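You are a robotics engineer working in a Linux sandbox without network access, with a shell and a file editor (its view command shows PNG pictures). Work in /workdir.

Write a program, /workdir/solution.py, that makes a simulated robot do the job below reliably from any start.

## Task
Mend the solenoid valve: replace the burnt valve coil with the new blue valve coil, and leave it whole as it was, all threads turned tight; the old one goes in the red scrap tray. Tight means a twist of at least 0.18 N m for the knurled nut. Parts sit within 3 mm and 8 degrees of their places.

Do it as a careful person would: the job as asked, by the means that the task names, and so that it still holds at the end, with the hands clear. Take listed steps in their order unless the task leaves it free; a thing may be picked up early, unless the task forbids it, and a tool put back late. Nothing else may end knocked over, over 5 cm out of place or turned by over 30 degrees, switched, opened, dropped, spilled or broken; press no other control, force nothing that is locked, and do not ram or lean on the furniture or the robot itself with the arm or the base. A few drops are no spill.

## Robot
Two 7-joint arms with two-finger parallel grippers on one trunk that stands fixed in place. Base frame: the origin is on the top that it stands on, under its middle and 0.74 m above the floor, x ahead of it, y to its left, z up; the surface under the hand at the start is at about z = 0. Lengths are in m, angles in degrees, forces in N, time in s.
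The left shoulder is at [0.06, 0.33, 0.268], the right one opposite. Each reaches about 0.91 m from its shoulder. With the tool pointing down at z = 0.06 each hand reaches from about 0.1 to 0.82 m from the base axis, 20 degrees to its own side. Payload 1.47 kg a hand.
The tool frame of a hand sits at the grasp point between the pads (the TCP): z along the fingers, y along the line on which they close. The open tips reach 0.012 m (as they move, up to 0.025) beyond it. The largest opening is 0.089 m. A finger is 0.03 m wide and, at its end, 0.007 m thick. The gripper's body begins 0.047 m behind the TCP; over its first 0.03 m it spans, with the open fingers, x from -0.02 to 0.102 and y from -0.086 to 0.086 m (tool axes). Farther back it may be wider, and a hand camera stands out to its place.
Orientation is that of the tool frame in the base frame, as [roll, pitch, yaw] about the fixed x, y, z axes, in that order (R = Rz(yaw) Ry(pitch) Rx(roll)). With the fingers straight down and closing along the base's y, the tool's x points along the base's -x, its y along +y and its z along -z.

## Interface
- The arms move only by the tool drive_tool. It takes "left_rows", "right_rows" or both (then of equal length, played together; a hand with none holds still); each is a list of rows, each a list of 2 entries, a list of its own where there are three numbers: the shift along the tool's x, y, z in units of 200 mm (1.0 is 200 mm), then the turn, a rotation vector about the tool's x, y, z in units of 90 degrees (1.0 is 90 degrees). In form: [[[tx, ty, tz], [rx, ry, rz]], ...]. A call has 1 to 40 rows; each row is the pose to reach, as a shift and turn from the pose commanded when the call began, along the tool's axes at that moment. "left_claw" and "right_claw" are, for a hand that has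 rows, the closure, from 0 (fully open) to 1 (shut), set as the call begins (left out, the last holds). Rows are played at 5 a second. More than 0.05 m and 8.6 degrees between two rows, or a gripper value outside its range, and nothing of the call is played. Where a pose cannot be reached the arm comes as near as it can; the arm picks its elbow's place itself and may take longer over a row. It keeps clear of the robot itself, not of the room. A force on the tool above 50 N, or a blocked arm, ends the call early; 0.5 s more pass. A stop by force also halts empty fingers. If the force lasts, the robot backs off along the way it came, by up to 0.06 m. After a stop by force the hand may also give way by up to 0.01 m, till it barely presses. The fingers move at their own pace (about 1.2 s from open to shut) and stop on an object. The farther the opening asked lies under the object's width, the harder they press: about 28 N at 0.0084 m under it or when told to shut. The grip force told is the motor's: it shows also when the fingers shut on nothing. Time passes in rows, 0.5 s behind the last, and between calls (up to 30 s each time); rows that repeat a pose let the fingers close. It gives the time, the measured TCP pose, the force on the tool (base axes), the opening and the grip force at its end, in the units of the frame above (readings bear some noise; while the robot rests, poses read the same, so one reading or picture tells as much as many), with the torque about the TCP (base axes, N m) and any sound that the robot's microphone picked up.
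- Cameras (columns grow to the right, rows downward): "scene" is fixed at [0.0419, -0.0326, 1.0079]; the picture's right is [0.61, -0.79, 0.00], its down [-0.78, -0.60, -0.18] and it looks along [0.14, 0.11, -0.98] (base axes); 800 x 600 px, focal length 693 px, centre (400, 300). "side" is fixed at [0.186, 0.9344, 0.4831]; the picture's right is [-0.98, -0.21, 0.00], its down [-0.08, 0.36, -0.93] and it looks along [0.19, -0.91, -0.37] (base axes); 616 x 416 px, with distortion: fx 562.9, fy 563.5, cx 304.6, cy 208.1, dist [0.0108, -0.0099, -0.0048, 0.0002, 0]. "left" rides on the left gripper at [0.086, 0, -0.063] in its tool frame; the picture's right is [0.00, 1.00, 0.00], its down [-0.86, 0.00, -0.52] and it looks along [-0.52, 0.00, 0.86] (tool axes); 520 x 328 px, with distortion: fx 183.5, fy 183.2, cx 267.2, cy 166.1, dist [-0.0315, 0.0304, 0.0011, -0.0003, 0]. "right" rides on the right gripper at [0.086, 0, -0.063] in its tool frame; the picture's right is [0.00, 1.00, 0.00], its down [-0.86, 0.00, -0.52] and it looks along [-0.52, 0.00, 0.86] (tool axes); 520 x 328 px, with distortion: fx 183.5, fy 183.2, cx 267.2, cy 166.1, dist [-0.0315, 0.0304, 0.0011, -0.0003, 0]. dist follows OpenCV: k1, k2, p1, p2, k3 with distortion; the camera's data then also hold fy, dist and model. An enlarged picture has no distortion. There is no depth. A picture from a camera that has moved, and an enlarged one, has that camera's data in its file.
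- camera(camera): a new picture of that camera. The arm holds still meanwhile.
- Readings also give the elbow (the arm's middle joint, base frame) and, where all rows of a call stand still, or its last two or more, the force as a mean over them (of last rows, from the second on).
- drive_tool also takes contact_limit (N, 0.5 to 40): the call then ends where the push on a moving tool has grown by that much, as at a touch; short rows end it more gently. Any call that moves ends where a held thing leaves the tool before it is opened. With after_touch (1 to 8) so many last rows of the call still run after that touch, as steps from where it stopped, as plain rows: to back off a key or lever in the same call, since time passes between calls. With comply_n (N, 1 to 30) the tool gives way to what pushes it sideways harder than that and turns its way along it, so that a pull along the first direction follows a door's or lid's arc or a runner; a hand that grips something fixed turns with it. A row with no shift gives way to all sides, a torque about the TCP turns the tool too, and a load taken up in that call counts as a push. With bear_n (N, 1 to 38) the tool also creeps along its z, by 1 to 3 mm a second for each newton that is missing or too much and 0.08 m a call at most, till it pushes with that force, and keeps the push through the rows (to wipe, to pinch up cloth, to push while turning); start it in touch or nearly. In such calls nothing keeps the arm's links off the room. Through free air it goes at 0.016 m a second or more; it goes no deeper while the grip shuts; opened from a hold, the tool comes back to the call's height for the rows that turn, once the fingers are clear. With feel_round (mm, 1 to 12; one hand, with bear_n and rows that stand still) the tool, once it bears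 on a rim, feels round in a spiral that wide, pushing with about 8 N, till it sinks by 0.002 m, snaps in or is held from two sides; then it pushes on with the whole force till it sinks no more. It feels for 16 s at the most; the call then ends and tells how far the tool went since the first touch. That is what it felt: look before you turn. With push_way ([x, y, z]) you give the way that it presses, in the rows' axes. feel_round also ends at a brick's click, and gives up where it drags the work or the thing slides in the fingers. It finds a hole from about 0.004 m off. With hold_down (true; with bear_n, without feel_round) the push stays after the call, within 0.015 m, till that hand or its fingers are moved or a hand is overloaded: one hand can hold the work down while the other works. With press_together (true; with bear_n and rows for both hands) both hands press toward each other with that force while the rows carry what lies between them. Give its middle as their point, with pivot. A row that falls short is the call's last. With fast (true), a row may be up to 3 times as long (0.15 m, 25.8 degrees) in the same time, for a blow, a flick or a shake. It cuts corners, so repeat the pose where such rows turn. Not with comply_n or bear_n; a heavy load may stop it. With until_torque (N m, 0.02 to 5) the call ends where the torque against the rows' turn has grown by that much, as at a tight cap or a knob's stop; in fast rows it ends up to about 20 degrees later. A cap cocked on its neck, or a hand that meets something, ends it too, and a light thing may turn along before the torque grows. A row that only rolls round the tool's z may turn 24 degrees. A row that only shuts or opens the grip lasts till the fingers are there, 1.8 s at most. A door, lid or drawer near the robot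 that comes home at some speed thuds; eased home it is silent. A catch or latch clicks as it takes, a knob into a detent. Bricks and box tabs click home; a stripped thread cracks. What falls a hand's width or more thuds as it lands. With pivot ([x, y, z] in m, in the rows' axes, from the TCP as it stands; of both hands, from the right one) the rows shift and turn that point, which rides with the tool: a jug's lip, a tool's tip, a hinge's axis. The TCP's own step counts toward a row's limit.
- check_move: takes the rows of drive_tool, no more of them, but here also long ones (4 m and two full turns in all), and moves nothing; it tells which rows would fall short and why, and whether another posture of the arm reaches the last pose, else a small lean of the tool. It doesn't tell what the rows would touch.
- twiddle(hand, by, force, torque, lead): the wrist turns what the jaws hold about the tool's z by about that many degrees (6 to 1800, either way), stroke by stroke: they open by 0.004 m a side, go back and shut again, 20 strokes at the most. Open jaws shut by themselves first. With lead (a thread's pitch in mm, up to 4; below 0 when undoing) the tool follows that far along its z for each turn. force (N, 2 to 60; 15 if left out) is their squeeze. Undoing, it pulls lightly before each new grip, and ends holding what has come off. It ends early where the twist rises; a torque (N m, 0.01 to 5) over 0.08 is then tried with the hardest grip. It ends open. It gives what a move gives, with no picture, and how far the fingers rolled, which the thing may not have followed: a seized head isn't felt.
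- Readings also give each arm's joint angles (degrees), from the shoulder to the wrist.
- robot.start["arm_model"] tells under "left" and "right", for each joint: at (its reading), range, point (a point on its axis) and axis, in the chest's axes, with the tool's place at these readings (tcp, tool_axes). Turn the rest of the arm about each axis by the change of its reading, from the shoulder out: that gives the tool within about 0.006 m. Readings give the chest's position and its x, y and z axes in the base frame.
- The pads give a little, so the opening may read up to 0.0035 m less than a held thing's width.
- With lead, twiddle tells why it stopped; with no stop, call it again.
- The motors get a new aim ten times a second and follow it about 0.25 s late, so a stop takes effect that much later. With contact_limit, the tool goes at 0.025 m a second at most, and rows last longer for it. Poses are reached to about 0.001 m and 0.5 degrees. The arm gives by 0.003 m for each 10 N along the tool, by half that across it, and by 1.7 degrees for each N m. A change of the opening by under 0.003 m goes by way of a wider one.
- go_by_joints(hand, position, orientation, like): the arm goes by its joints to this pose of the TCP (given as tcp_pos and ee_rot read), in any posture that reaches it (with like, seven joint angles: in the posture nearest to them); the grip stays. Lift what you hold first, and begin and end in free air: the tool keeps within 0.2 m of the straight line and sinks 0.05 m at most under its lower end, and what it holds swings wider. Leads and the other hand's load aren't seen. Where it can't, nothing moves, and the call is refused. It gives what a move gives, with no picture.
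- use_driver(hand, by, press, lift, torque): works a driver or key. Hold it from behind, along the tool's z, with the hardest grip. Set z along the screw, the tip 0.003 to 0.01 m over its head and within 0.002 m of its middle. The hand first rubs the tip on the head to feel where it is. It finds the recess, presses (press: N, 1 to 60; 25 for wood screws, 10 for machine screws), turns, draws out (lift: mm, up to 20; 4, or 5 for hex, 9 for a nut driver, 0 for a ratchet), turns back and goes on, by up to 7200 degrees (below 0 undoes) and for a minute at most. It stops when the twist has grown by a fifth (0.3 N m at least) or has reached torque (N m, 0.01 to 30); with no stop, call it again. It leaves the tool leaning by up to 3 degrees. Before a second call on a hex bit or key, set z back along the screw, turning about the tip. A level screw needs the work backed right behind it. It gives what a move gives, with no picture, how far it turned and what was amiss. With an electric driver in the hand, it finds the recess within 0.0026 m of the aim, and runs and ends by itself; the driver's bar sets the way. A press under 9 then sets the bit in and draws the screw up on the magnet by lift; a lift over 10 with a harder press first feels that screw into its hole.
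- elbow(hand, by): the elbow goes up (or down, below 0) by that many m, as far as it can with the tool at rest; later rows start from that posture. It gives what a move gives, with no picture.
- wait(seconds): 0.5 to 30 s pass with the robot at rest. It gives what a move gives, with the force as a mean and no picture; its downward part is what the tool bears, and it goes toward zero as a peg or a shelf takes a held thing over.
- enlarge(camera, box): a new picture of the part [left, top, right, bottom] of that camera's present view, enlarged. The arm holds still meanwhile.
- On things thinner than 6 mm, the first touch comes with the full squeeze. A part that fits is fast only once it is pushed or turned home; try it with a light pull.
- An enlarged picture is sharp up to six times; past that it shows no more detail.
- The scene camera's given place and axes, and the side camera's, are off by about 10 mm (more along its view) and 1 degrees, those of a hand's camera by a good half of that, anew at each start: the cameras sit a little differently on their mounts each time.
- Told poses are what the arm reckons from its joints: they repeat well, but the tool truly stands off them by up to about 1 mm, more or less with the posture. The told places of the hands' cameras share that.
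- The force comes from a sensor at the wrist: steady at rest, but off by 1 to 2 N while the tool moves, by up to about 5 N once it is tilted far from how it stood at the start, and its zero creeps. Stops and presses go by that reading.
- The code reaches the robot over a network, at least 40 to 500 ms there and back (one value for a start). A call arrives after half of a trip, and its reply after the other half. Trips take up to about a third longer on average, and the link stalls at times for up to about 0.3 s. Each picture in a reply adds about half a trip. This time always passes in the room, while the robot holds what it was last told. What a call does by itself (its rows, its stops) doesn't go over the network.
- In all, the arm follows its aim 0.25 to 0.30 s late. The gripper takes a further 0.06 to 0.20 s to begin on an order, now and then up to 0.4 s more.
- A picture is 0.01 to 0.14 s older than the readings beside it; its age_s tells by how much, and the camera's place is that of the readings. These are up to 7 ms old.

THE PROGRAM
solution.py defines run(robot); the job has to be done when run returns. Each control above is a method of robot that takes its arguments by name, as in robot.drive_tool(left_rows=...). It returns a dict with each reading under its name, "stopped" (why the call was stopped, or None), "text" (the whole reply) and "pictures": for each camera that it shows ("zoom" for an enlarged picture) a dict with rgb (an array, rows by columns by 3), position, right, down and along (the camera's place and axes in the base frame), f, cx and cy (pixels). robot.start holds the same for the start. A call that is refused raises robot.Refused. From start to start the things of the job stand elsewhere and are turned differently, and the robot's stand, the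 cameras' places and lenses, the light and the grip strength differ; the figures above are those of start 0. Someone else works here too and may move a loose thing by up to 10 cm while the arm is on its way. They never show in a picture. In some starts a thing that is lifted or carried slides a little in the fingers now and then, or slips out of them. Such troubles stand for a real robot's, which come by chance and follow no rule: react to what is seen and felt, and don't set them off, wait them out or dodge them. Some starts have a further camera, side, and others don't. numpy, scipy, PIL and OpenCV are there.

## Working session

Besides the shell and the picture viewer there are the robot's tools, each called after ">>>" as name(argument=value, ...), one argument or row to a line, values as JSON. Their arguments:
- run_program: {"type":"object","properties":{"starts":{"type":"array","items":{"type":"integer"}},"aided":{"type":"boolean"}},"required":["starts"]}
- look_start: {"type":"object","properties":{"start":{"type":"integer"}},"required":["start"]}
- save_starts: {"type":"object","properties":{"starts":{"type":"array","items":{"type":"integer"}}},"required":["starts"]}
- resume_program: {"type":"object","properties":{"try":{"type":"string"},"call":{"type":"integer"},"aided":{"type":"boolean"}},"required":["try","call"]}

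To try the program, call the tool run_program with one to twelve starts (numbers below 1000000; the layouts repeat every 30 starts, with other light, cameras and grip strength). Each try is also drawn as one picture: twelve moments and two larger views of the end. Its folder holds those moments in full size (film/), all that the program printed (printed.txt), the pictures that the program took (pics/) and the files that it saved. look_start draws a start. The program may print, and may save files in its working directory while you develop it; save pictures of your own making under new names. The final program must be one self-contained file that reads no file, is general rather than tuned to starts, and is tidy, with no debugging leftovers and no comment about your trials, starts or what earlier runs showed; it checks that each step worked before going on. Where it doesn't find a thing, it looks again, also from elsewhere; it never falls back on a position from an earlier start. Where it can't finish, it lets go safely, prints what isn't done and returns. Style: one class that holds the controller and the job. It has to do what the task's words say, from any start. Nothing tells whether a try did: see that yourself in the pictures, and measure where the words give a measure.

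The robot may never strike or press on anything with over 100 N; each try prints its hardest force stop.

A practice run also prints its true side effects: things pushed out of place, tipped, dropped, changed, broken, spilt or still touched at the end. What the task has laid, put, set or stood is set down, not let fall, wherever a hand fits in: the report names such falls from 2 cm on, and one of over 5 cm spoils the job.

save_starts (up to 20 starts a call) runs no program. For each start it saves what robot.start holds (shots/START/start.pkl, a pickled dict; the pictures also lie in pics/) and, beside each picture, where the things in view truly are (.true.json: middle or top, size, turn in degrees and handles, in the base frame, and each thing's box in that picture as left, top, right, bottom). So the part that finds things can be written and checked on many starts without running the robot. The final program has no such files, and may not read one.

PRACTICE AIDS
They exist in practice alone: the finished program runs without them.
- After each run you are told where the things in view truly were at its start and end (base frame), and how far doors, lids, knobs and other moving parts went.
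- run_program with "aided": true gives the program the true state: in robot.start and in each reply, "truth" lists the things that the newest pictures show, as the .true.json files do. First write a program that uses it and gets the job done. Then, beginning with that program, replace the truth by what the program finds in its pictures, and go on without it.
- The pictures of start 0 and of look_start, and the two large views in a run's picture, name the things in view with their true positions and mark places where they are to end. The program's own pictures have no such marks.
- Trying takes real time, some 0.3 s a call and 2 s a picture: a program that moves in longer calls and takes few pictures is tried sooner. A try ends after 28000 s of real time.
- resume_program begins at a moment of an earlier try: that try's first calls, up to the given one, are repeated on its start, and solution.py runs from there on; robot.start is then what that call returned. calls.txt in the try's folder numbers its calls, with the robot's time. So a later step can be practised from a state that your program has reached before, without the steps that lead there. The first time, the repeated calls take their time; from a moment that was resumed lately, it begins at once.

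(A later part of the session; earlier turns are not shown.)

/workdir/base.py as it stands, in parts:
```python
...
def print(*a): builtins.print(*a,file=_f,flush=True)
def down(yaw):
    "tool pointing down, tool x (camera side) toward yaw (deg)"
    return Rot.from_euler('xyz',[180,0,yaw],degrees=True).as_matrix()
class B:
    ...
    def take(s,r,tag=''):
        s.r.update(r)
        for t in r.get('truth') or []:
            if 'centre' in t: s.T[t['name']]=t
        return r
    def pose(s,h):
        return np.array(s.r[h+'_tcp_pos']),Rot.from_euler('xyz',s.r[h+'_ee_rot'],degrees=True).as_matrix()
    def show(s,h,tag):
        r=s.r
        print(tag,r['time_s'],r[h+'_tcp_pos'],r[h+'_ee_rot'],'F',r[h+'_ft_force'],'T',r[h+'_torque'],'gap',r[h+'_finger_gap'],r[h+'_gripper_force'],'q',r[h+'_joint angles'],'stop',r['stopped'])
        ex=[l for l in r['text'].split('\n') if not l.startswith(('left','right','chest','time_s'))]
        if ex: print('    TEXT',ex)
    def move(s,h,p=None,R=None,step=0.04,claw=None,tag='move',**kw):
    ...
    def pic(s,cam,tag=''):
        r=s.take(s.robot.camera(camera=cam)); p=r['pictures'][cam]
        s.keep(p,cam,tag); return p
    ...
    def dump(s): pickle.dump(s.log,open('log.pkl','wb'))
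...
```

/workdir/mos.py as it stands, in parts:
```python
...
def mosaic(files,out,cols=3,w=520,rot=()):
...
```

```bash
cd /workdir; for s in 2 21; do grep -v "^CHECK" runs/008_start$s/out.txt | grep -B1 "stop [^N]" | cut -c1-330; done; grep -l "other arm" runs/008*/out.txt; grep -A1 "other arm" runs/008*/out.txt | grep -v CHECK | sed 's/ F \[.*gap/ gap/' | cut -c1-220 | head -8; python3 -c "
import glob,mos,pickle,cv2
f=sorted(glob.glob('runs/008_start2/film/*'))[:12]
ims=[f[i] for i in (1,2,3,9)]+[sorted(glob.glob('runs/008_start21/film/*'))[i] for i in (3,4,7,10)]
for s in (0,2,26):
    L=pickle.load(open(f'runs/008_start{s}/log.pkl','rb'))
    ims+=[l['pic']['rgb'][:,:,::-1] for l in L[:4]]
mos.mosaic(ims,'pics/m.png',4,440)"
```

```text
move 5.6 [0.3396, 0.0513, 0.3504] [179.9, 0.1, -179.9] F [-0.1, -0.3, 0.2] T [0.04, 0.0, 0.0] gap 0.0887 0.0 q [45.2, -1.1, 8.4, 98.1, 0.1, 82.9, -126.4] stop None
go [ 0.34 -0.43  0.32] -70 13.2 [0.3475, -0.3977, 0.3173] [176.2, -4.4, -77.1] F [0.3, 0.9, 0.2] T [-0.07, 0.03, -0.01] gap 0.0887 0.0 q [-20.0, -35.1, 8.2, 133.1, -0.9, 83.2, 63.9] stop stopped in row 34 (right hand): the force on the tool passed its limit at 71 N (the readings are from after the stop); the commanded pose is no
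--
    TEXT ['stops so far: 1, the hardest at 71 N']
go [ 0.34 -0.43  0.32] -70 27.6 [0.3343, -0.3935, 0.3096] [179.4, -1.6, -85.1] F [0.2, 0.5, 0.3] T [-0.05, 0.04, 0.0] gap 0.0887 0.2 q [-29.2, -40.3, 12.5, 137.2, 6.4, 82.4, 64.7] stop stopped in row 16 (right hand): the force on the tool passed its limit at 52 N (the readings are from after the stop); the commanded pose is now 
move 5.5 [0.34, 0.0061, 0.3507] [179.9, 0.1, -179.9] F [0.0, -0.1, 0.3] T [0.02, 0.0, 0.0] gap 0.0889 0.1 q [43.6, -8.0, 6.1, 105.5, 0.8, 82.3, -130.6] stop None
go [ 0.34 -0.43  0.32] -70 13.0 [0.3479, -0.3997, 0.3159] [175.2, -4.9, -75.9] F [-0.3, 0.1, -1.0] T [-0.01, -0.05, 0.0] gap 0.0889 0.1 q [-24.9, -35.0, 12.1, 132.9, 0.3, 83.3, 61.0] stop stopped in row 34 (right hand): the force on the tool passed its limit at 74 N (the readings are from after the stop); the commanded pose is n
--
    TEXT ['stops so far: 1, the hardest at 74 N']
go [ 0.34 -0.43  0.32] -70 29.1 [0.3491, -0.0304, 0.2217] [-179.9, -0.3, 55.9] F [0.1, 0.1, 0.4] T [-0.02, 0.02, 0.0] gap 0.0889 0.1 q [-61.2, 26.3, 114.8, 127.5, -25.9, 66.2, 11.1] stop stopped in row 11 (right hand): the arm was blocked (forearm on something outside); the commanded pose is now the measured one
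runs/008_start2/out.txt
runs/008_start26/out.txt
runs/008_start2/out.txt-go [0.191 0.162 0.15 ] 0 21.7 [0.1915, 0.1631, 0.1877] [179.8, -0.2, 22.1] gap 0.0887 0.0 q [15.7, 21.8, 66.2, 110.7, -22.9, 62.2, 69.3] stop None
--
runs/008_start2/out.txt-go [0.191 0.162 0.17 ] 70 23.1 [0.1914, 0.1631, 0.1876] [179.8, -0.1, 22.1] gap 0.0887 0.0 q [15.7, 21.8, 66.2, 110.7, -22.9, 62.2, 69.3] stop None
--
runs/008_start26/out.txt-go [ 0.174 -0.198  0.2  ] 70 32.9 [0.1769, -0.1922, 0.2009] [-179.9, 0.1, -6.3] gap 0.0888 0.2 q [23.5, 26.1, 63.1, 103.2, -25.3, 66.5, 88.4] stop None
runs/008_start26/out.txt-go [ 0.174 -0.198  0.2  ] 70 33.8 [0.177, -0.1917, 0.2009] [-179.9, 0.1, -6.6] gap 0.0888 0.1 q [23.4, 26.0, 63.2, 103.4, -25.2, 66.4, 88.1] stop None
runs/008_start26/out.txt-go [ 0.174 -0.198  0.15 ] 0 34.9 [0.1772, -0.1913, 0.1994] [-179.9, 0.1, -7.2] gap 0.0888 0.0 q [23.4, 26.2, 63.2, 103.5, -25.4, 66.3, 87.6] stop None
runs/008_start26/out.txt-go [ 0.174 -0.198  0.17 ] -70 36.0 [0.1772, -0.1914, 0.1995] [-179.9, 0.1, -7.1] gap 0.0888 0.1 q [23.4, 26.2, 63.2, 103.5, -25.4, 66.3, 87.7] stop None
```

View /workdir/pics/m.png

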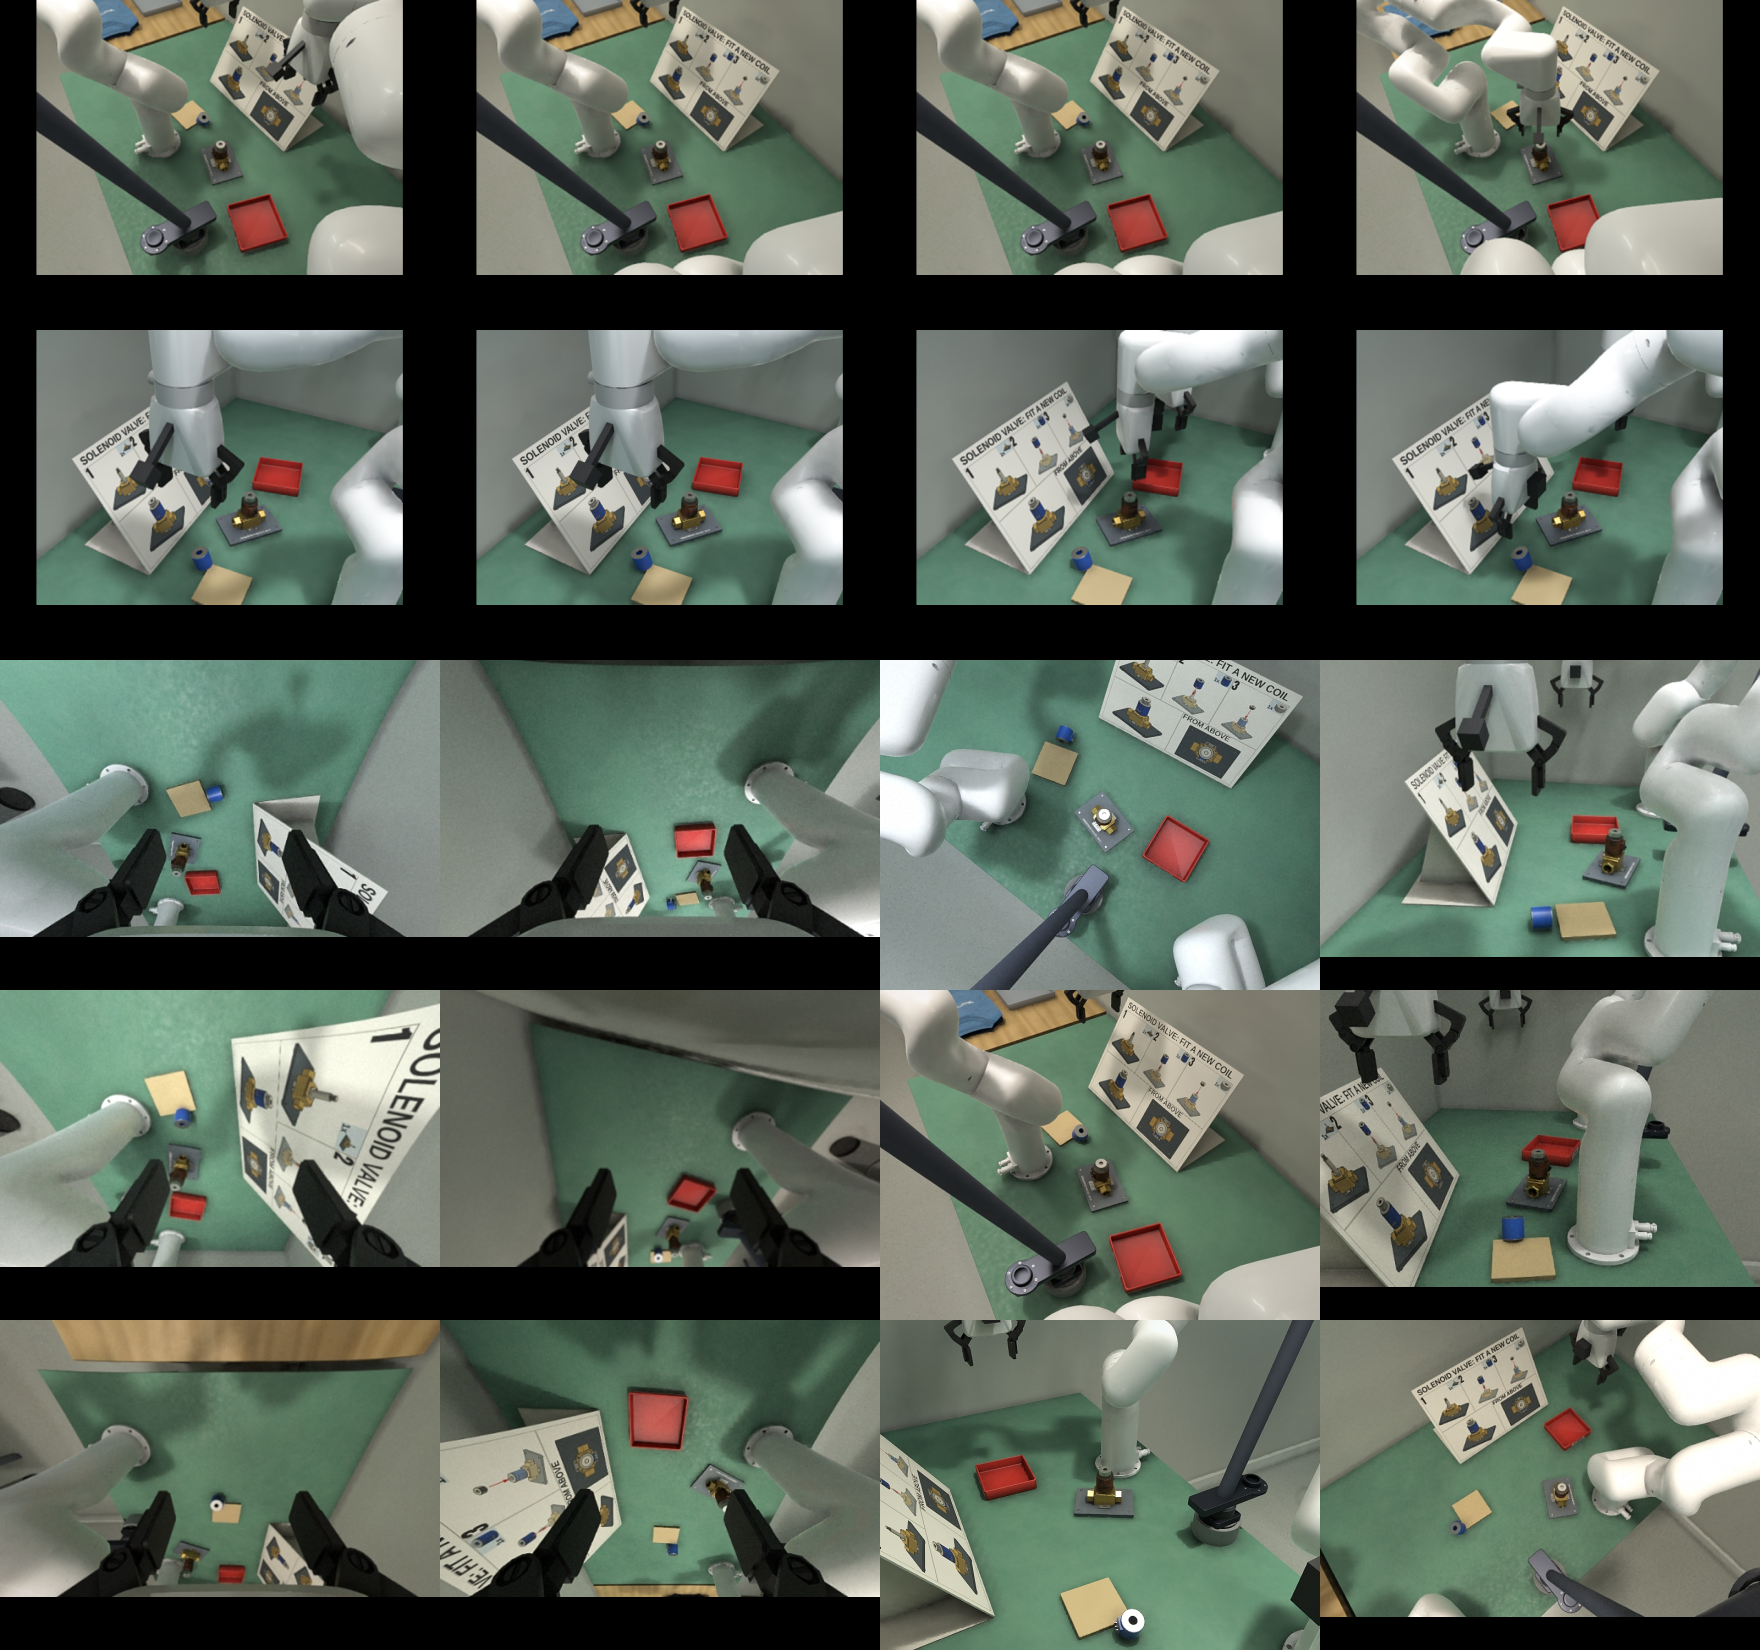

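```bash
cd /workdir; cat > kin.py <<'E'
def fk(m,q):
    R=np.eye(3); t=np.zeros(3); P=[];A=[]
    for p,a,d in zip(np.array(m['point']),np.array(m['axis']),np.radians(np.array(q)-m['at'])):
        P.append(R@p+t); A.append(R@a)
        r=cv2.Rodrigues(a/np.linalg.norm(a)*d)[0]
        t=t+R@(p-r@p); R=R@r
    c=np.array([0,0,0.268])
    return R@m['tcp']+t+c,R@np.array(m['tool_axes']).T,np.array(P)+c,np.array(A)
def ik(m,h,p,R,q3=0,seed=None):
    sg=1 if h=='right' else -1
    w=p-0.247*R[:,2]
    az=np.degrees(np.arctan2(w[1]+0.33*sg,w[0]-0.06)); yaw=np.degrees(np.arctan2(R[1,0],R[0,0]))
    q=np.array([sg*az-q3,-10,q3,135,0,55,sg*((az-yaw+180)%360-180)]) if seed is None else np.array(seed,float)
    for i in range(40):
        t,r,P,A=fk(m,q)
        e=np.r_[p-t,0.3*cv2.Rodrigues(R@r.T)[0].ravel()]
        if np.linalg.norm(e)<2e-4: return q
        J=np.c_[np.cross(A,t-P),0.3*A].T; J[:,2]=0
        d=J.T@np.linalg.solve(J@J.T+1e-4*np.eye(6),e)
        q=q+np.degrees(d*min(1,0.5/np.abs(d).max()))
E
cat > e5.py <<'E'
def run(robot):
    b=B(robot); M=robot.start['arm_model']
    def jump(h,p,R,q3=0):
        p=np.array(p,float); q=ik(M[h],h,p,R,q3); t0=b.r['time_s']
        print('want',h,p,None if q is None else q.round(1))
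        try:
            b.take(robot.go_by_joints(hand=h,position=p.tolist(),orientation=Rot.from_matrix(R).as_euler('xyz',degrees=True).tolist(),like=q.tolist()))
        except robot.Refused as e: print('REFUSED',e); return False
        b.show(h,'  got %.1f'%(b.r['time_s']-t0)); return True
    def check(h,d,n=20):
        p,R=b.pose(h); rows=[[(R.T@d*k/n/0.2).tolist(),[0,0,0]] for k in range(1,n+1)]
        t=robot.check_move(**{h+'_rows':rows})['text']
        import re
        m=re.search(r'\(row (\d+): ([^;]*)',t)
        print('   check',p,d,'ok' if not m else (p+np.array(d)*(int(m[1])-1)/n,m[2]))
    for h in('left','right'):
        p,R=b.pose(h); b.move(h,[0.30,p[1],0.33],Rot.from_euler('y',25,degrees=True).as_matrix()@R)
    for c in ('left','right','scene','side'): b.pic(c,'survey')
    jump('right',[0.33,-0.33,0.35],down(0))
    h='left'
    for z in (0.03,0.1,0.16):
        for rho in (0,90,-90,140,-140):
            if jump(h,[0.33,0.52,0.16],down(35+rho)):
                b.move(h,[0.33,0.52,z],tag='  dn'); check(h,np.array([-0.27,-0.19,0])*0.7,23); b.move(h,[0.33,0.52,0.16],tag='  dn')
    for rho in (-160,-120,-90,-45,0,90,130):
        if jump(h,[0.153,0.032,0.18],down(-73+rho)): check(h,[0,0,-0.15],15)
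    jump(h,[0.3,-0.23,0.16],down(-60))
    jump(h,[0.33,0.45,0.35],down(20))
    h='right'
    for P in ([0.11,0.22],[0.191,0.162],[0.227,0.295]):
        for yaw in (-60,0,90,180):
            if jump(h,P+[0.16],down(yaw)): check(h,[0,0,-0.13],13)
    b.dump()
E
cat base.py kin.py e5.py > solution.py
```

```text
(no output)
```

>>> run_program(
  starts=[27],
  aided=true,
)

```text
start 27: the program ran to its end; ended at 150 s after 102 calls; force stops 0; side effects: none; picture: runs/009_start27/film.png
truly, at the start (base frame, m): solenoid valve middle [0.32, 0.072, 0.049], turned -91.0 degrees; blue valve coil middle [0.196, 0.119, 0.019], turned -170.0 degrees; knurled nut middle [0.32, 0.072, 0.095], turned -91.0 degrees; burnt valve coil middle [0.316, 0.072, 0.069], turned -91.0 degrees; red scrap tray top [0.278, -0.124, 0.004], turned 73.0 degrees; valve leaflet middle [0.53, 0.033, 0.133], turned -89.0 degrees; spares board middle [0.26, 0.272, 0.005], turned -108.0 degrees; red scrap tray middle [0.278, -0.124, 0.015], turned -107.0 degrees
truly, at the end (base frame, m): solenoid valve middle [0.32, 0.072, 0.049], turned -91.0 degrees; blue valve coil middle [0.196, 0.119, 0.019], turned -170.0 degrees; knurled nut middle [0.32, 0.072, 0.095], turned -91.0 degrees; burnt valve coil middle [0.316, 0.072, 0.069], turned -91.0 degrees; red scrap tray top [0.278, -0.124, 0.004], turned 73.0 degrees; spares board middle [0.26, 0.272, 0.005], turned -108.0 degrees; valve leaflet middle [0.53, 0.033, 0.133], turned -89.0 degrees; red scrap tray middle [0.278, -0.124, 0.015], turned -107.0 degrees
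```

```bash
cd /workdir; d=$(ls -d runs/* | tail -1); cat $d/out.txt | grep -v " dn " | sed 's/ F \[.*gap [0-9. ]*/ /; s/stop None//; s/array//' | awk 'NR<20 || !/want/' | awk 'NR<20 || NR>39 || /check|REF/' | cut -c1-200
```

```text
move 1.4 [0.3005, 0.2592, 0.3297] [180.0, -24.7, 179.8] q [72.2, -37.1, -44.0, 121.4, -10.1, 107.3, -142.5] 
move 2.9 [0.2998, -0.125, 0.3301] [-180.0, -24.9, 180.0] q [64.4, -16.8, -29.1, 114.6, 7.0, 100.1, -142.2] 
want right [ 0.33 -0.33  0.35] [ -0.  -40.4   0.  131.4   0.   89.   -0. ]
  got 4.2 7.1 [0.3297, -0.3304, 0.3497] [-179.9, -0.1, 0.0] q [-0.1, -40.6, -0.1, 131.6, 0.1, 88.9, -0.2] 
want left [0.33 0.52 0.16] [-35.1 -22.2   0.  150.7   0.   51.5  -0.2]
  got 4.4 11.5 [0.3299, 0.5197, 0.1597] [180.0, 0.2, 35.2] q [-33.9, -22.1, -1.2, 150.5, -0.5, 51.8, 0.6] 
   check [0.3302 0.5206 0.0304] [-0.189 -0.133  0.   ] (([0.2316, 0.4512, 0.0304]), 'joint 4 at its end (1 is at the shoulder)')
want left [0.33 0.52 0.16] [-35.2 -22.2   0.  150.7   0.   51.5  89.8]
  got 2.6 18.0 [0.33, 0.5193, 0.1592] [179.9, 0.1, 125.0] q [-35.5, -22.3, 0.4, 150.9, 0.4, 51.3, 89.7] 
   check [0.3295 0.5203 0.0306] [-0.189 -0.133  0.   ] (([0.2309, 0.4509, 0.0306]), 'joint 4 at its end (1 is at the shoulder)')
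want left [0.33 0.52 0.16] [-35.1 -22.2   0.  150.7   0.   51.5 -90.1]
  got 4.4 25.5 [0.3297, 0.52, 0.1594] [-180.0, 0.0, -55.2] q [-34.5, -22.3, -0.6, 150.8, -0.3, 51.5, -90.1] 
   check [0.3304 0.5195 0.031 ] [-0.189 -0.133  0.   ] (([0.2318, 0.4501, 0.031 ]), 'joint 4 at its end (1 is at the shoulder)')
want left [0.33 0.52 0.16] [-35.2 -22.3   0.  150.7   0.   51.5 139.8]
  got 5.4 33.8 [0.33, 0.5195, 0.16] [180.0, 0.1, 175.0] q [-37.1, -22.4, 2.0, 150.8, 1.0, 51.5, 139.1] 
   check [0.3295 0.5202 0.0291] [-0.189 -0.133  0.   ] (([0.2309, 0.4508, 0.0291]), 'joint 4 at its end (1 is at the shoulder)')
want left [0.33 0.52 0.16] [ -35.1  -22.3    0.   150.7    0.    51.5 -140.1]
  got 6.3 43.1 [0.3297, 0.5198, 0.1594] [180.0, 0.0, -105.0] q [-30.9, -22.3, -4.1, 150.8, -2.0, 51.5, -138.5] 
   check [0.3297 0.5195 0.0302] [-0.189 -0.133  0.   ] (([0.2311, 0.4501, 0.0302]), 'joint 4 at its end (1 is at the shoulder)')
   check [0.3296 0.5199 0.0997] [-0.189 -0.133  0.   ] (([0.1735, 0.41  , 0.0997]), 'joint 2, 4 at its end (1 is at the shoulder)')
   check [0.3297 0.52   0.1001] [-0.189 -0.133  0.   ] (([0.19  , 0.4217, 0.1001]), "the arm would meet the robot's body")
   check [0.3303 0.5202 0.1005] [-0.189 -0.133  0.   ] (([0.1906, 0.4219, 0.1005]), "the arm would meet the robot's body")
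   check [0.3303 0.5202 0.1002] [-0.189 -0.133  0.   ] (([0.1906, 0.4219, 0.1002]), 'joint 4, 7 at its end (1 is at the shoulder)')
   check [0.3298 0.52   0.0995] [-0.189 -0.133  0.   ] (([0.1737, 0.4101, 0.0995]), 'joint 2, 4 at its end (1 is at the shoulder)')
   check [0.3302 0.52   0.1597] [-0.189 -0.133  0.   ] (([0.1659, 0.4043, 0.1597]), "the arm would meet the robot's body")
   check [0.3298 0.5201 0.1598] [-0.189 -0.133  0.   ] (([0.1819, 0.416 , 0.1598]), "the arm would meet the robot's body")
   check [0.3305 0.5203 0.1604] [-0.189 -0.133  0.   ] (([0.1826, 0.4162, 0.1604]), "the arm would meet the robot's body")
   check [0.33   0.5202 0.1606] [-0.189 -0.133  0.   ] (([0.1739, 0.4103, 0.1606]), "the arm would meet the robot's body")
   check [0.3301 0.5196 0.1603] [-0.189 -0.133  0.   ] (([0.1658, 0.4039, 0.1603]), "the arm would meet the robot's body")
  got 2.9 113.2 [0.1524, 0.0321, 0.1799] [179.9, 0.0, 126.8] q [72.8, -28.2, 0.0, 151.7, -0.1, 56.6, -160.3] 
   check [0.1524 0.0321 0.1799] [0, 0, -0.15] ok
  got 1.8 115.0 [0.153, 0.0323, 0.1793] [-180.0, 0.1, 166.9] q [72.3, -28.3, 0.4, 151.8, 0.2, 56.4, -120.6] 
   check [0.153  0.0323 0.1793] [0, 0, -0.15] ok
  got 1.5 116.5 [0.1529, 0.0321, 0.1791] [180.0, 0.1, -163.1] q [71.6, -28.2, 1.0, 151.7, 0.5, 56.4, -90.8] 
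   check [0.1529 0.0321 0.1791] [0, 0, -0.15] ok
  got 1.8 118.3 [0.1527, 0.0321, 0.1798] [-180.0, 0.1, -117.9] q [70.6, -28.2, 2.1, 151.6, 1.1, 56.6, -46.1] 
   check [0.1527 0.0321 0.1798] [0, 0, -0.15] ok
  got 1.8 120.1 [0.1531, 0.0322, 0.1794] [-180.0, 0.1, -72.7] q [69.7, -28.1, 2.9, 151.6, 1.6, 56.6, -1.4] 
   check [0.1531 0.0322 0.1794] [0, 0, -0.15] ok
  got 2.7 122.8 [0.1529, 0.0322, 0.1792] [-180.0, 0.0, 17.1] q [68.3, -28.3, 4.1, 151.8, 2.4, 56.4, 87.7] 
   check [0.1529 0.0322 0.1792] [0, 0, -0.15] ok
  got 1.7 124.5 [0.1528, 0.0321, 0.1791] [179.9, 0.0, 57.2] q [69.2, -28.3, 3.4, 151.8, 1.9, 56.4, 128.4] 
   check [0.1528 0.0321 0.1791] [0, 0, -0.15] ok
REFUSED it found no way there; nothing moved
  got 3.6 128.1 [0.3294, 0.4504, 0.3497] [180.0, 0.1, 20.1] q [-23.9, -35.3, -0.1, 128.3, -0.1, 87.1, -3.8] 
REFUSED it found no way there; nothing moved
REFUSED it found no way there; nothing moved
REFUSED it found no way there; nothing moved
REFUSED it found no way there; nothing moved
  got 3.9 132.0 [0.1904, 0.1618, 0.1598] [-180.0, -0.1, -60.0] q [72.8, 11.6, 2.5, 114.3, -0.7, 54.3, 135.6] 
   check [0.1904 0.1618 0.1598] [0, 0, -0.13] ok
  got 2.1 134.1 [0.1911, 0.1618, 0.1599] [-180.0, -0.1, -0.1] q [71.4, 11.6, 3.9, 114.3, -1.0, 54.1, 75.9] 
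   check [0.1911 0.1618 0.1599] [0, 0, -0.13] ok
  got 2.7 136.8 [0.1906, 0.1616, 0.1597] [180.0, -0.1, 90.1] q [72.2, 11.5, 3.1, 114.5, -0.8, 54.0, -14.5] 
   check [0.1906 0.1616 0.1597] [0, 0, -0.13] ok
  got 2.7 139.5 [0.1906, 0.1615, 0.1601] [-179.9, 0.0, -179.7] q [73.0, 11.5, 2.2, 114.3, -0.6, 54.2, -104.7] 
   check [0.1906 0.1615 0.1601] [0, 0, -0.13] ok
  got 5.6 145.1 [0.2263, 0.2954, 0.1602] [180.0, 0.2, -60.0] q [75.4, 38.6, -0.6, 73.5, 0.5, 67.7, 134.8] 
   check [0.2263 0.2954 0.1602] [0, 0, -0.13] ok
  got 2.1 147.2 [0.2273, 0.2951, 0.1602] [-180.0, 0.1, 0.1] q [73.9, 38.8, 1.7, 73.2, -1.0, 68.0, 75.4] 
   check [0.2273 0.2951 0.1602] [0, 0, -0.13] ok
  got 2.7 149.9 [0.2271, 0.2955, 0.1603] [180.0, 0.0, 89.8] q [74.0, 38.8, 1.6, 73.1, -1.1, 68.0, -14.2] 
   check [0.2271 0.2955 0.1603] [0, 0, -0.13] ok
REFUSED it found no way there; nothing moved
```

```bash
cd /workdir; python3 -c "
import glob,mos,pickle,cv2
ims=[]
for s,idx in ((0,(4,6,8,16,17,18)),(28,(4,6,9,16,17,18))):
    L=pickle.load(open(f'runs/008_start{s}/log.pkl','rb'))
    ims+=[L[i]['pic']['rgb'][:,:,::-1] for i in idx]
L=pickle.load(open(f'runs/009_start27/log.pkl','rb'))
ims+=[L[i]['pic']['rgb'][:,:,::-1] for i in (0,1)]
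mos.mosaic(ims,'pics/m.png',3,520)"
```

```text
(no output)
```

View /workdir/pics/m.png

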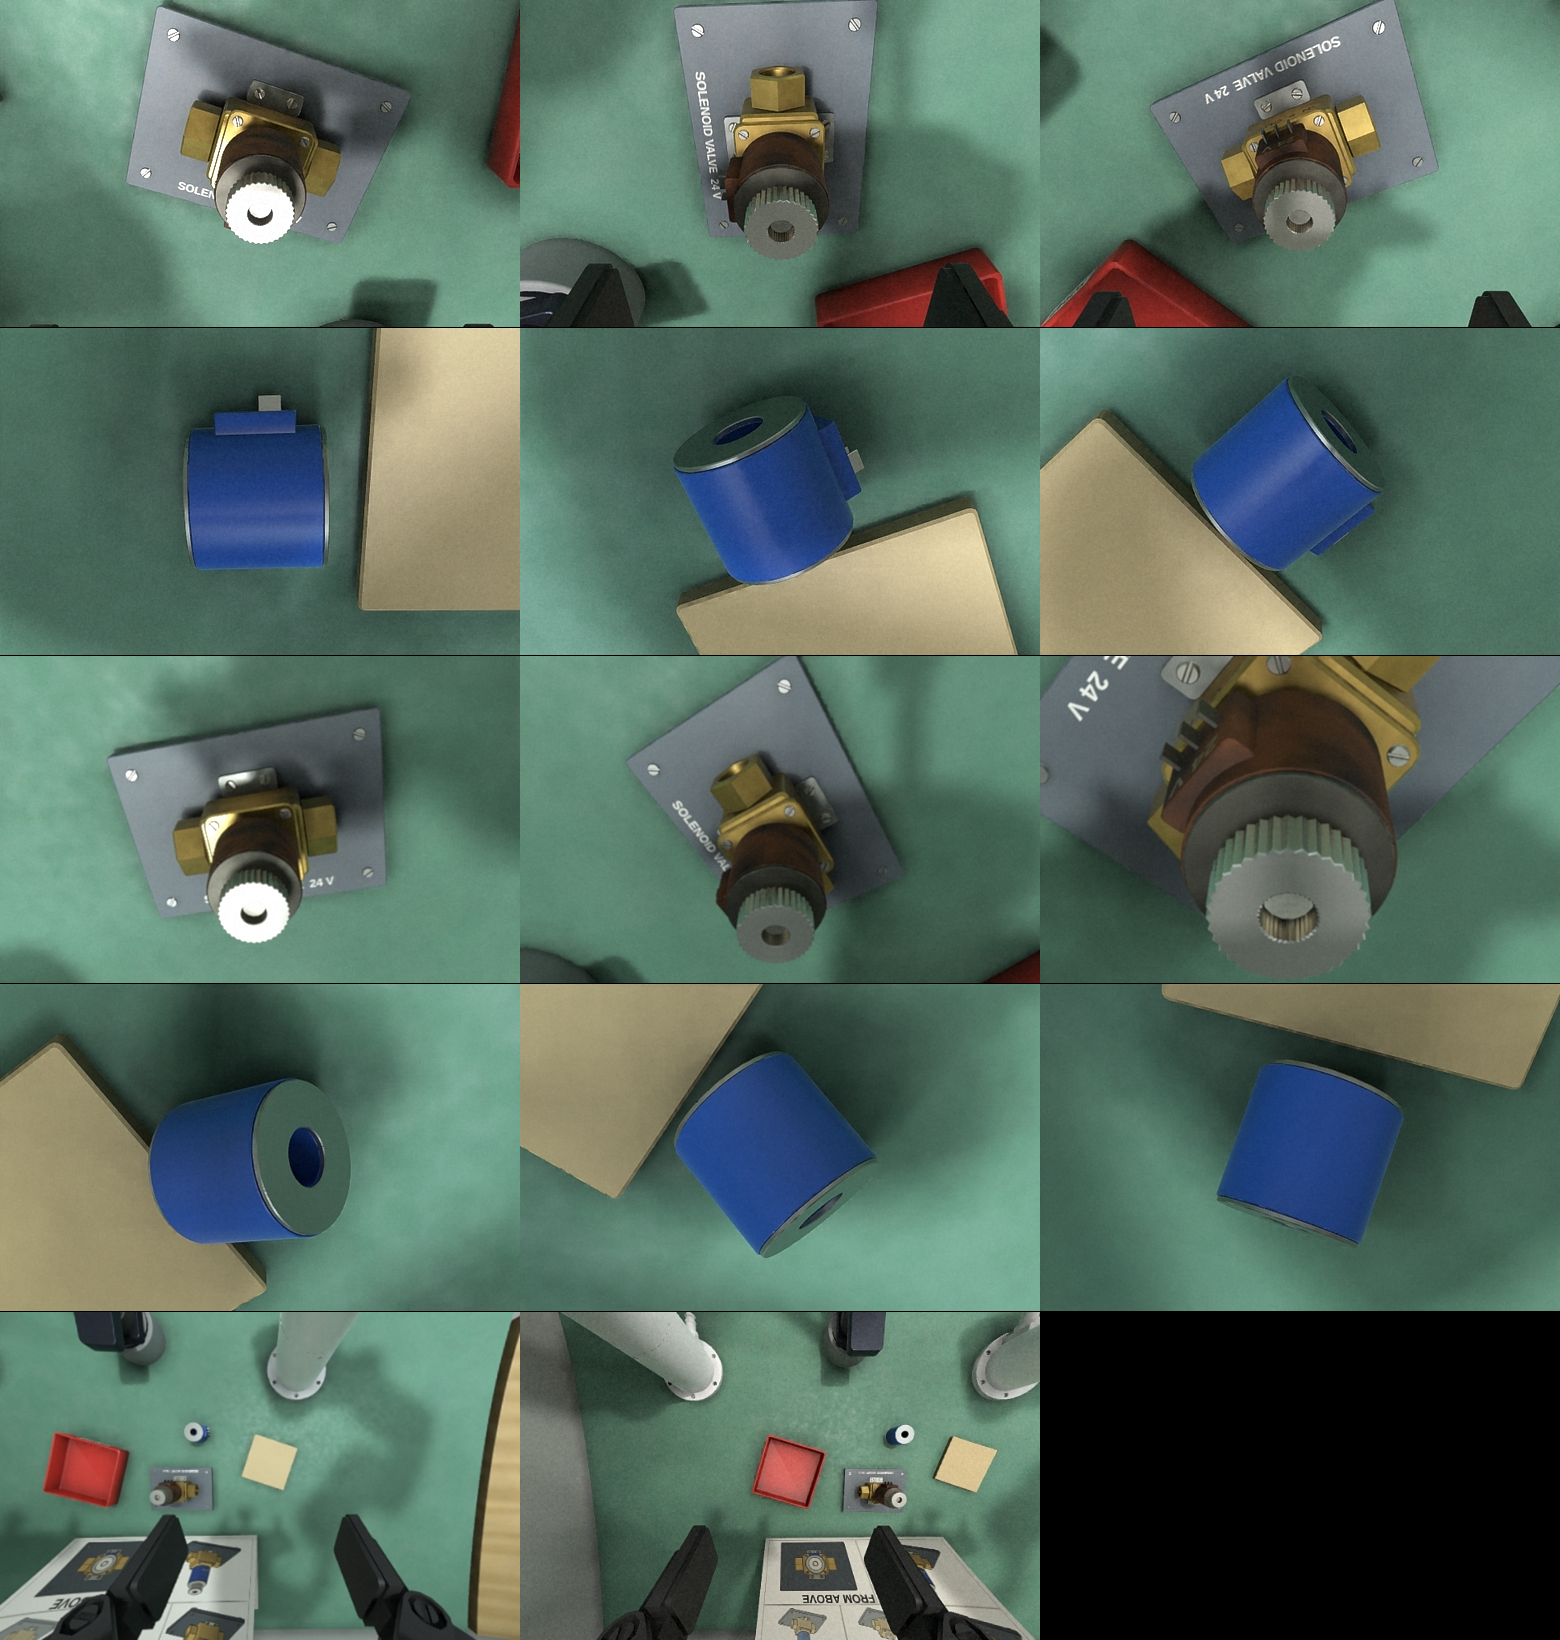

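```bash
cd /workdir; cat > col.py <<'E'
import pickle,json,numpy as np,cv2,glob
np.set_printoptions(precision=2,suppress=True,linewidth=150)
def proj(p,X):
    v=(X-p['position'])@np.array([p['right'],p['down'],p['along']]).T
    return cv2.projectPoints(v,np.zeros(3),np.zeros(3),np.array([[p['f'],0,p['cx']],[0,p.get('fy',p['f']),p['cy']],[0,0,1.]]),np.array(p.get('dist',[0.]*5)))[0][:,0]
S={k:[] for k in 'green red board plate brass brown blue paper'.split()}; G=[]; D=set()
for s in range(30):
    d=pickle.load(open(f'shots/{s}/start.pkl','rb'))
    for c,p in d['pictures'].items():
        D.add((c,p.get('model'),tuple(p.get('dist',[])),p['rgb'].shape,p['f'] if c in('left','right') else 0))
        T={t['name'].split()[-2]+t['name'].split()[-1] if 'coil' not in t['name'] else t['name'][:4]:t for t in json.load(open(f'shots/{s}/pics/000_{c}.true.json'))['things'] if 'centre' in t}
        im=cv2.blur(p['rgb'].astype('f4'),(3,3)); hsv=cv2.cvtColor(im,cv2.COLOR_RGB2HSV)
        m=(hsv[...,0]>90)&(hsv[...,0]<180)&(hsv[...,1]>0.2); g=np.median(im[m],0); G.append(g)
        if c in('left','right'): continue
        hsv=cv2.cvtColor((im*(np.array([0.65,1,0.8])/g)).astype('f4'),cv2.COLOR_RGB2HSV)
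        S['green']+=list(hsv[m][::2000])
        for k,n,pts in (('red','scraptray',[[0,0,0],[.03,.03,0]]),('board','sparesboard',[[0,0,.005],[.02,-.02,.005]]),('plate','solenoidvalve',[[.055,.025,-.039],[-.055,-.025,-.039]]),('brass','solenoidvalve',[[0,0,-.025],[.033,0,-.022]]),('brown','burn',[[0,0,-.012]]),('blue','blue',[[0,0,-.012]]),('paper','valveleaflet',[[.2,-.085,-.12],[-.2,-.085,-.12]])):
            if n not in T: continue
            a=np.radians(T[n]['yaw']); R=np.array([[np.cos(a),-np.sin(a),0],[np.sin(a),np.cos(a),0],[0,0,1]])
            for u,v in proj(p,np.array(pts)@R.T+T[n]['centre']).astype(int):
                if 0<=u<im.shape[1] and 0<=v<im.shape[0]: S[k].append(hsv[v,u])
G=np.array(G); print('table',np.percentile(G/G[:,1:2],[0,5,50,95,100],axis=0).T,np.percentile(G[:,1],[0,50,100]))
for k,v in S.items():
    v=np.array(v); 
    if k in('red','brown'): v[:,0]=(v[:,0]+180)%360-180
    print(k,*np.percentile(v,[3,15,50,85,97],axis=0).T)
for x in sorted(D,key=str): print(x)
E
python3 col.py | sed 's/np.float64//g' | head -24
```

```text
table [[0.66 0.68 0.72 0.76 0.78]
 [1.   1.   1.   1.   1.  ]
 [0.75 0.78 0.82 0.88 0.92]] [ 74.44 126.5  186.56]
green [142.19 144.49 145.88 147.26 148.86] [0.3  0.34 0.35 0.37 0.38] [0.37 0.72 1.   1.14 1.22]
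red [  3.71   4.15   4.75  24.38 151.38] [0.1  0.37 0.7  0.75 0.77] [0.43 0.84 1.25 1.4  1.62]
board [ 53.28  54.26  57.4   62.36 146.62] [0.14 0.27 0.29 0.31 0.33] [0.72 1.11 1.46 1.59 1.9 ]
plate [ 37.25  54.23 169.62 178.12 181.17] [0.13 0.15 0.16 0.45 0.6 ] [0.26 0.42 0.77 0.92 1.17]
brass [ 30.31  45.11  54.93  73.6  163.65] [0.13 0.24 0.51 0.58 0.66] [0.21 0.35 0.53 0.83 1.59]
brown [ 28.07  29.37  34.28  63.38 145.79] [0.11 0.34 0.53 0.58 0.62] [0.17 0.25 0.39 0.52 1.28]
blue [125.65 153.09 211.7  216.67 218.13] [0.11 0.33 0.58 0.75 0.78] [0.24 0.46 0.7  1.03 1.2 ]
paper [ 97.51 107.4  120.15 143.6  151.93] [0.09 0.1  0.12 0.31 0.36] [0.36 0.72 1.04 1.53 1.73]
('left', 'radial', ((-0.0315), (0.0304), (0.0011), (-0.0003), (0.0)), (328, 520, 3), 183.5)
('right', 'radial', ((-0.0315), (0.0304), (0.0011), (-0.0003), (0.0)), (328, 520, 3), 183.5)
('scene', None, (), (600, 800, 3), 0)
('side', 'radial', ((0.0108), (-0.0099), (-0.0048), (0.0002), (0.0)), (416, 616, 3), 0)
```

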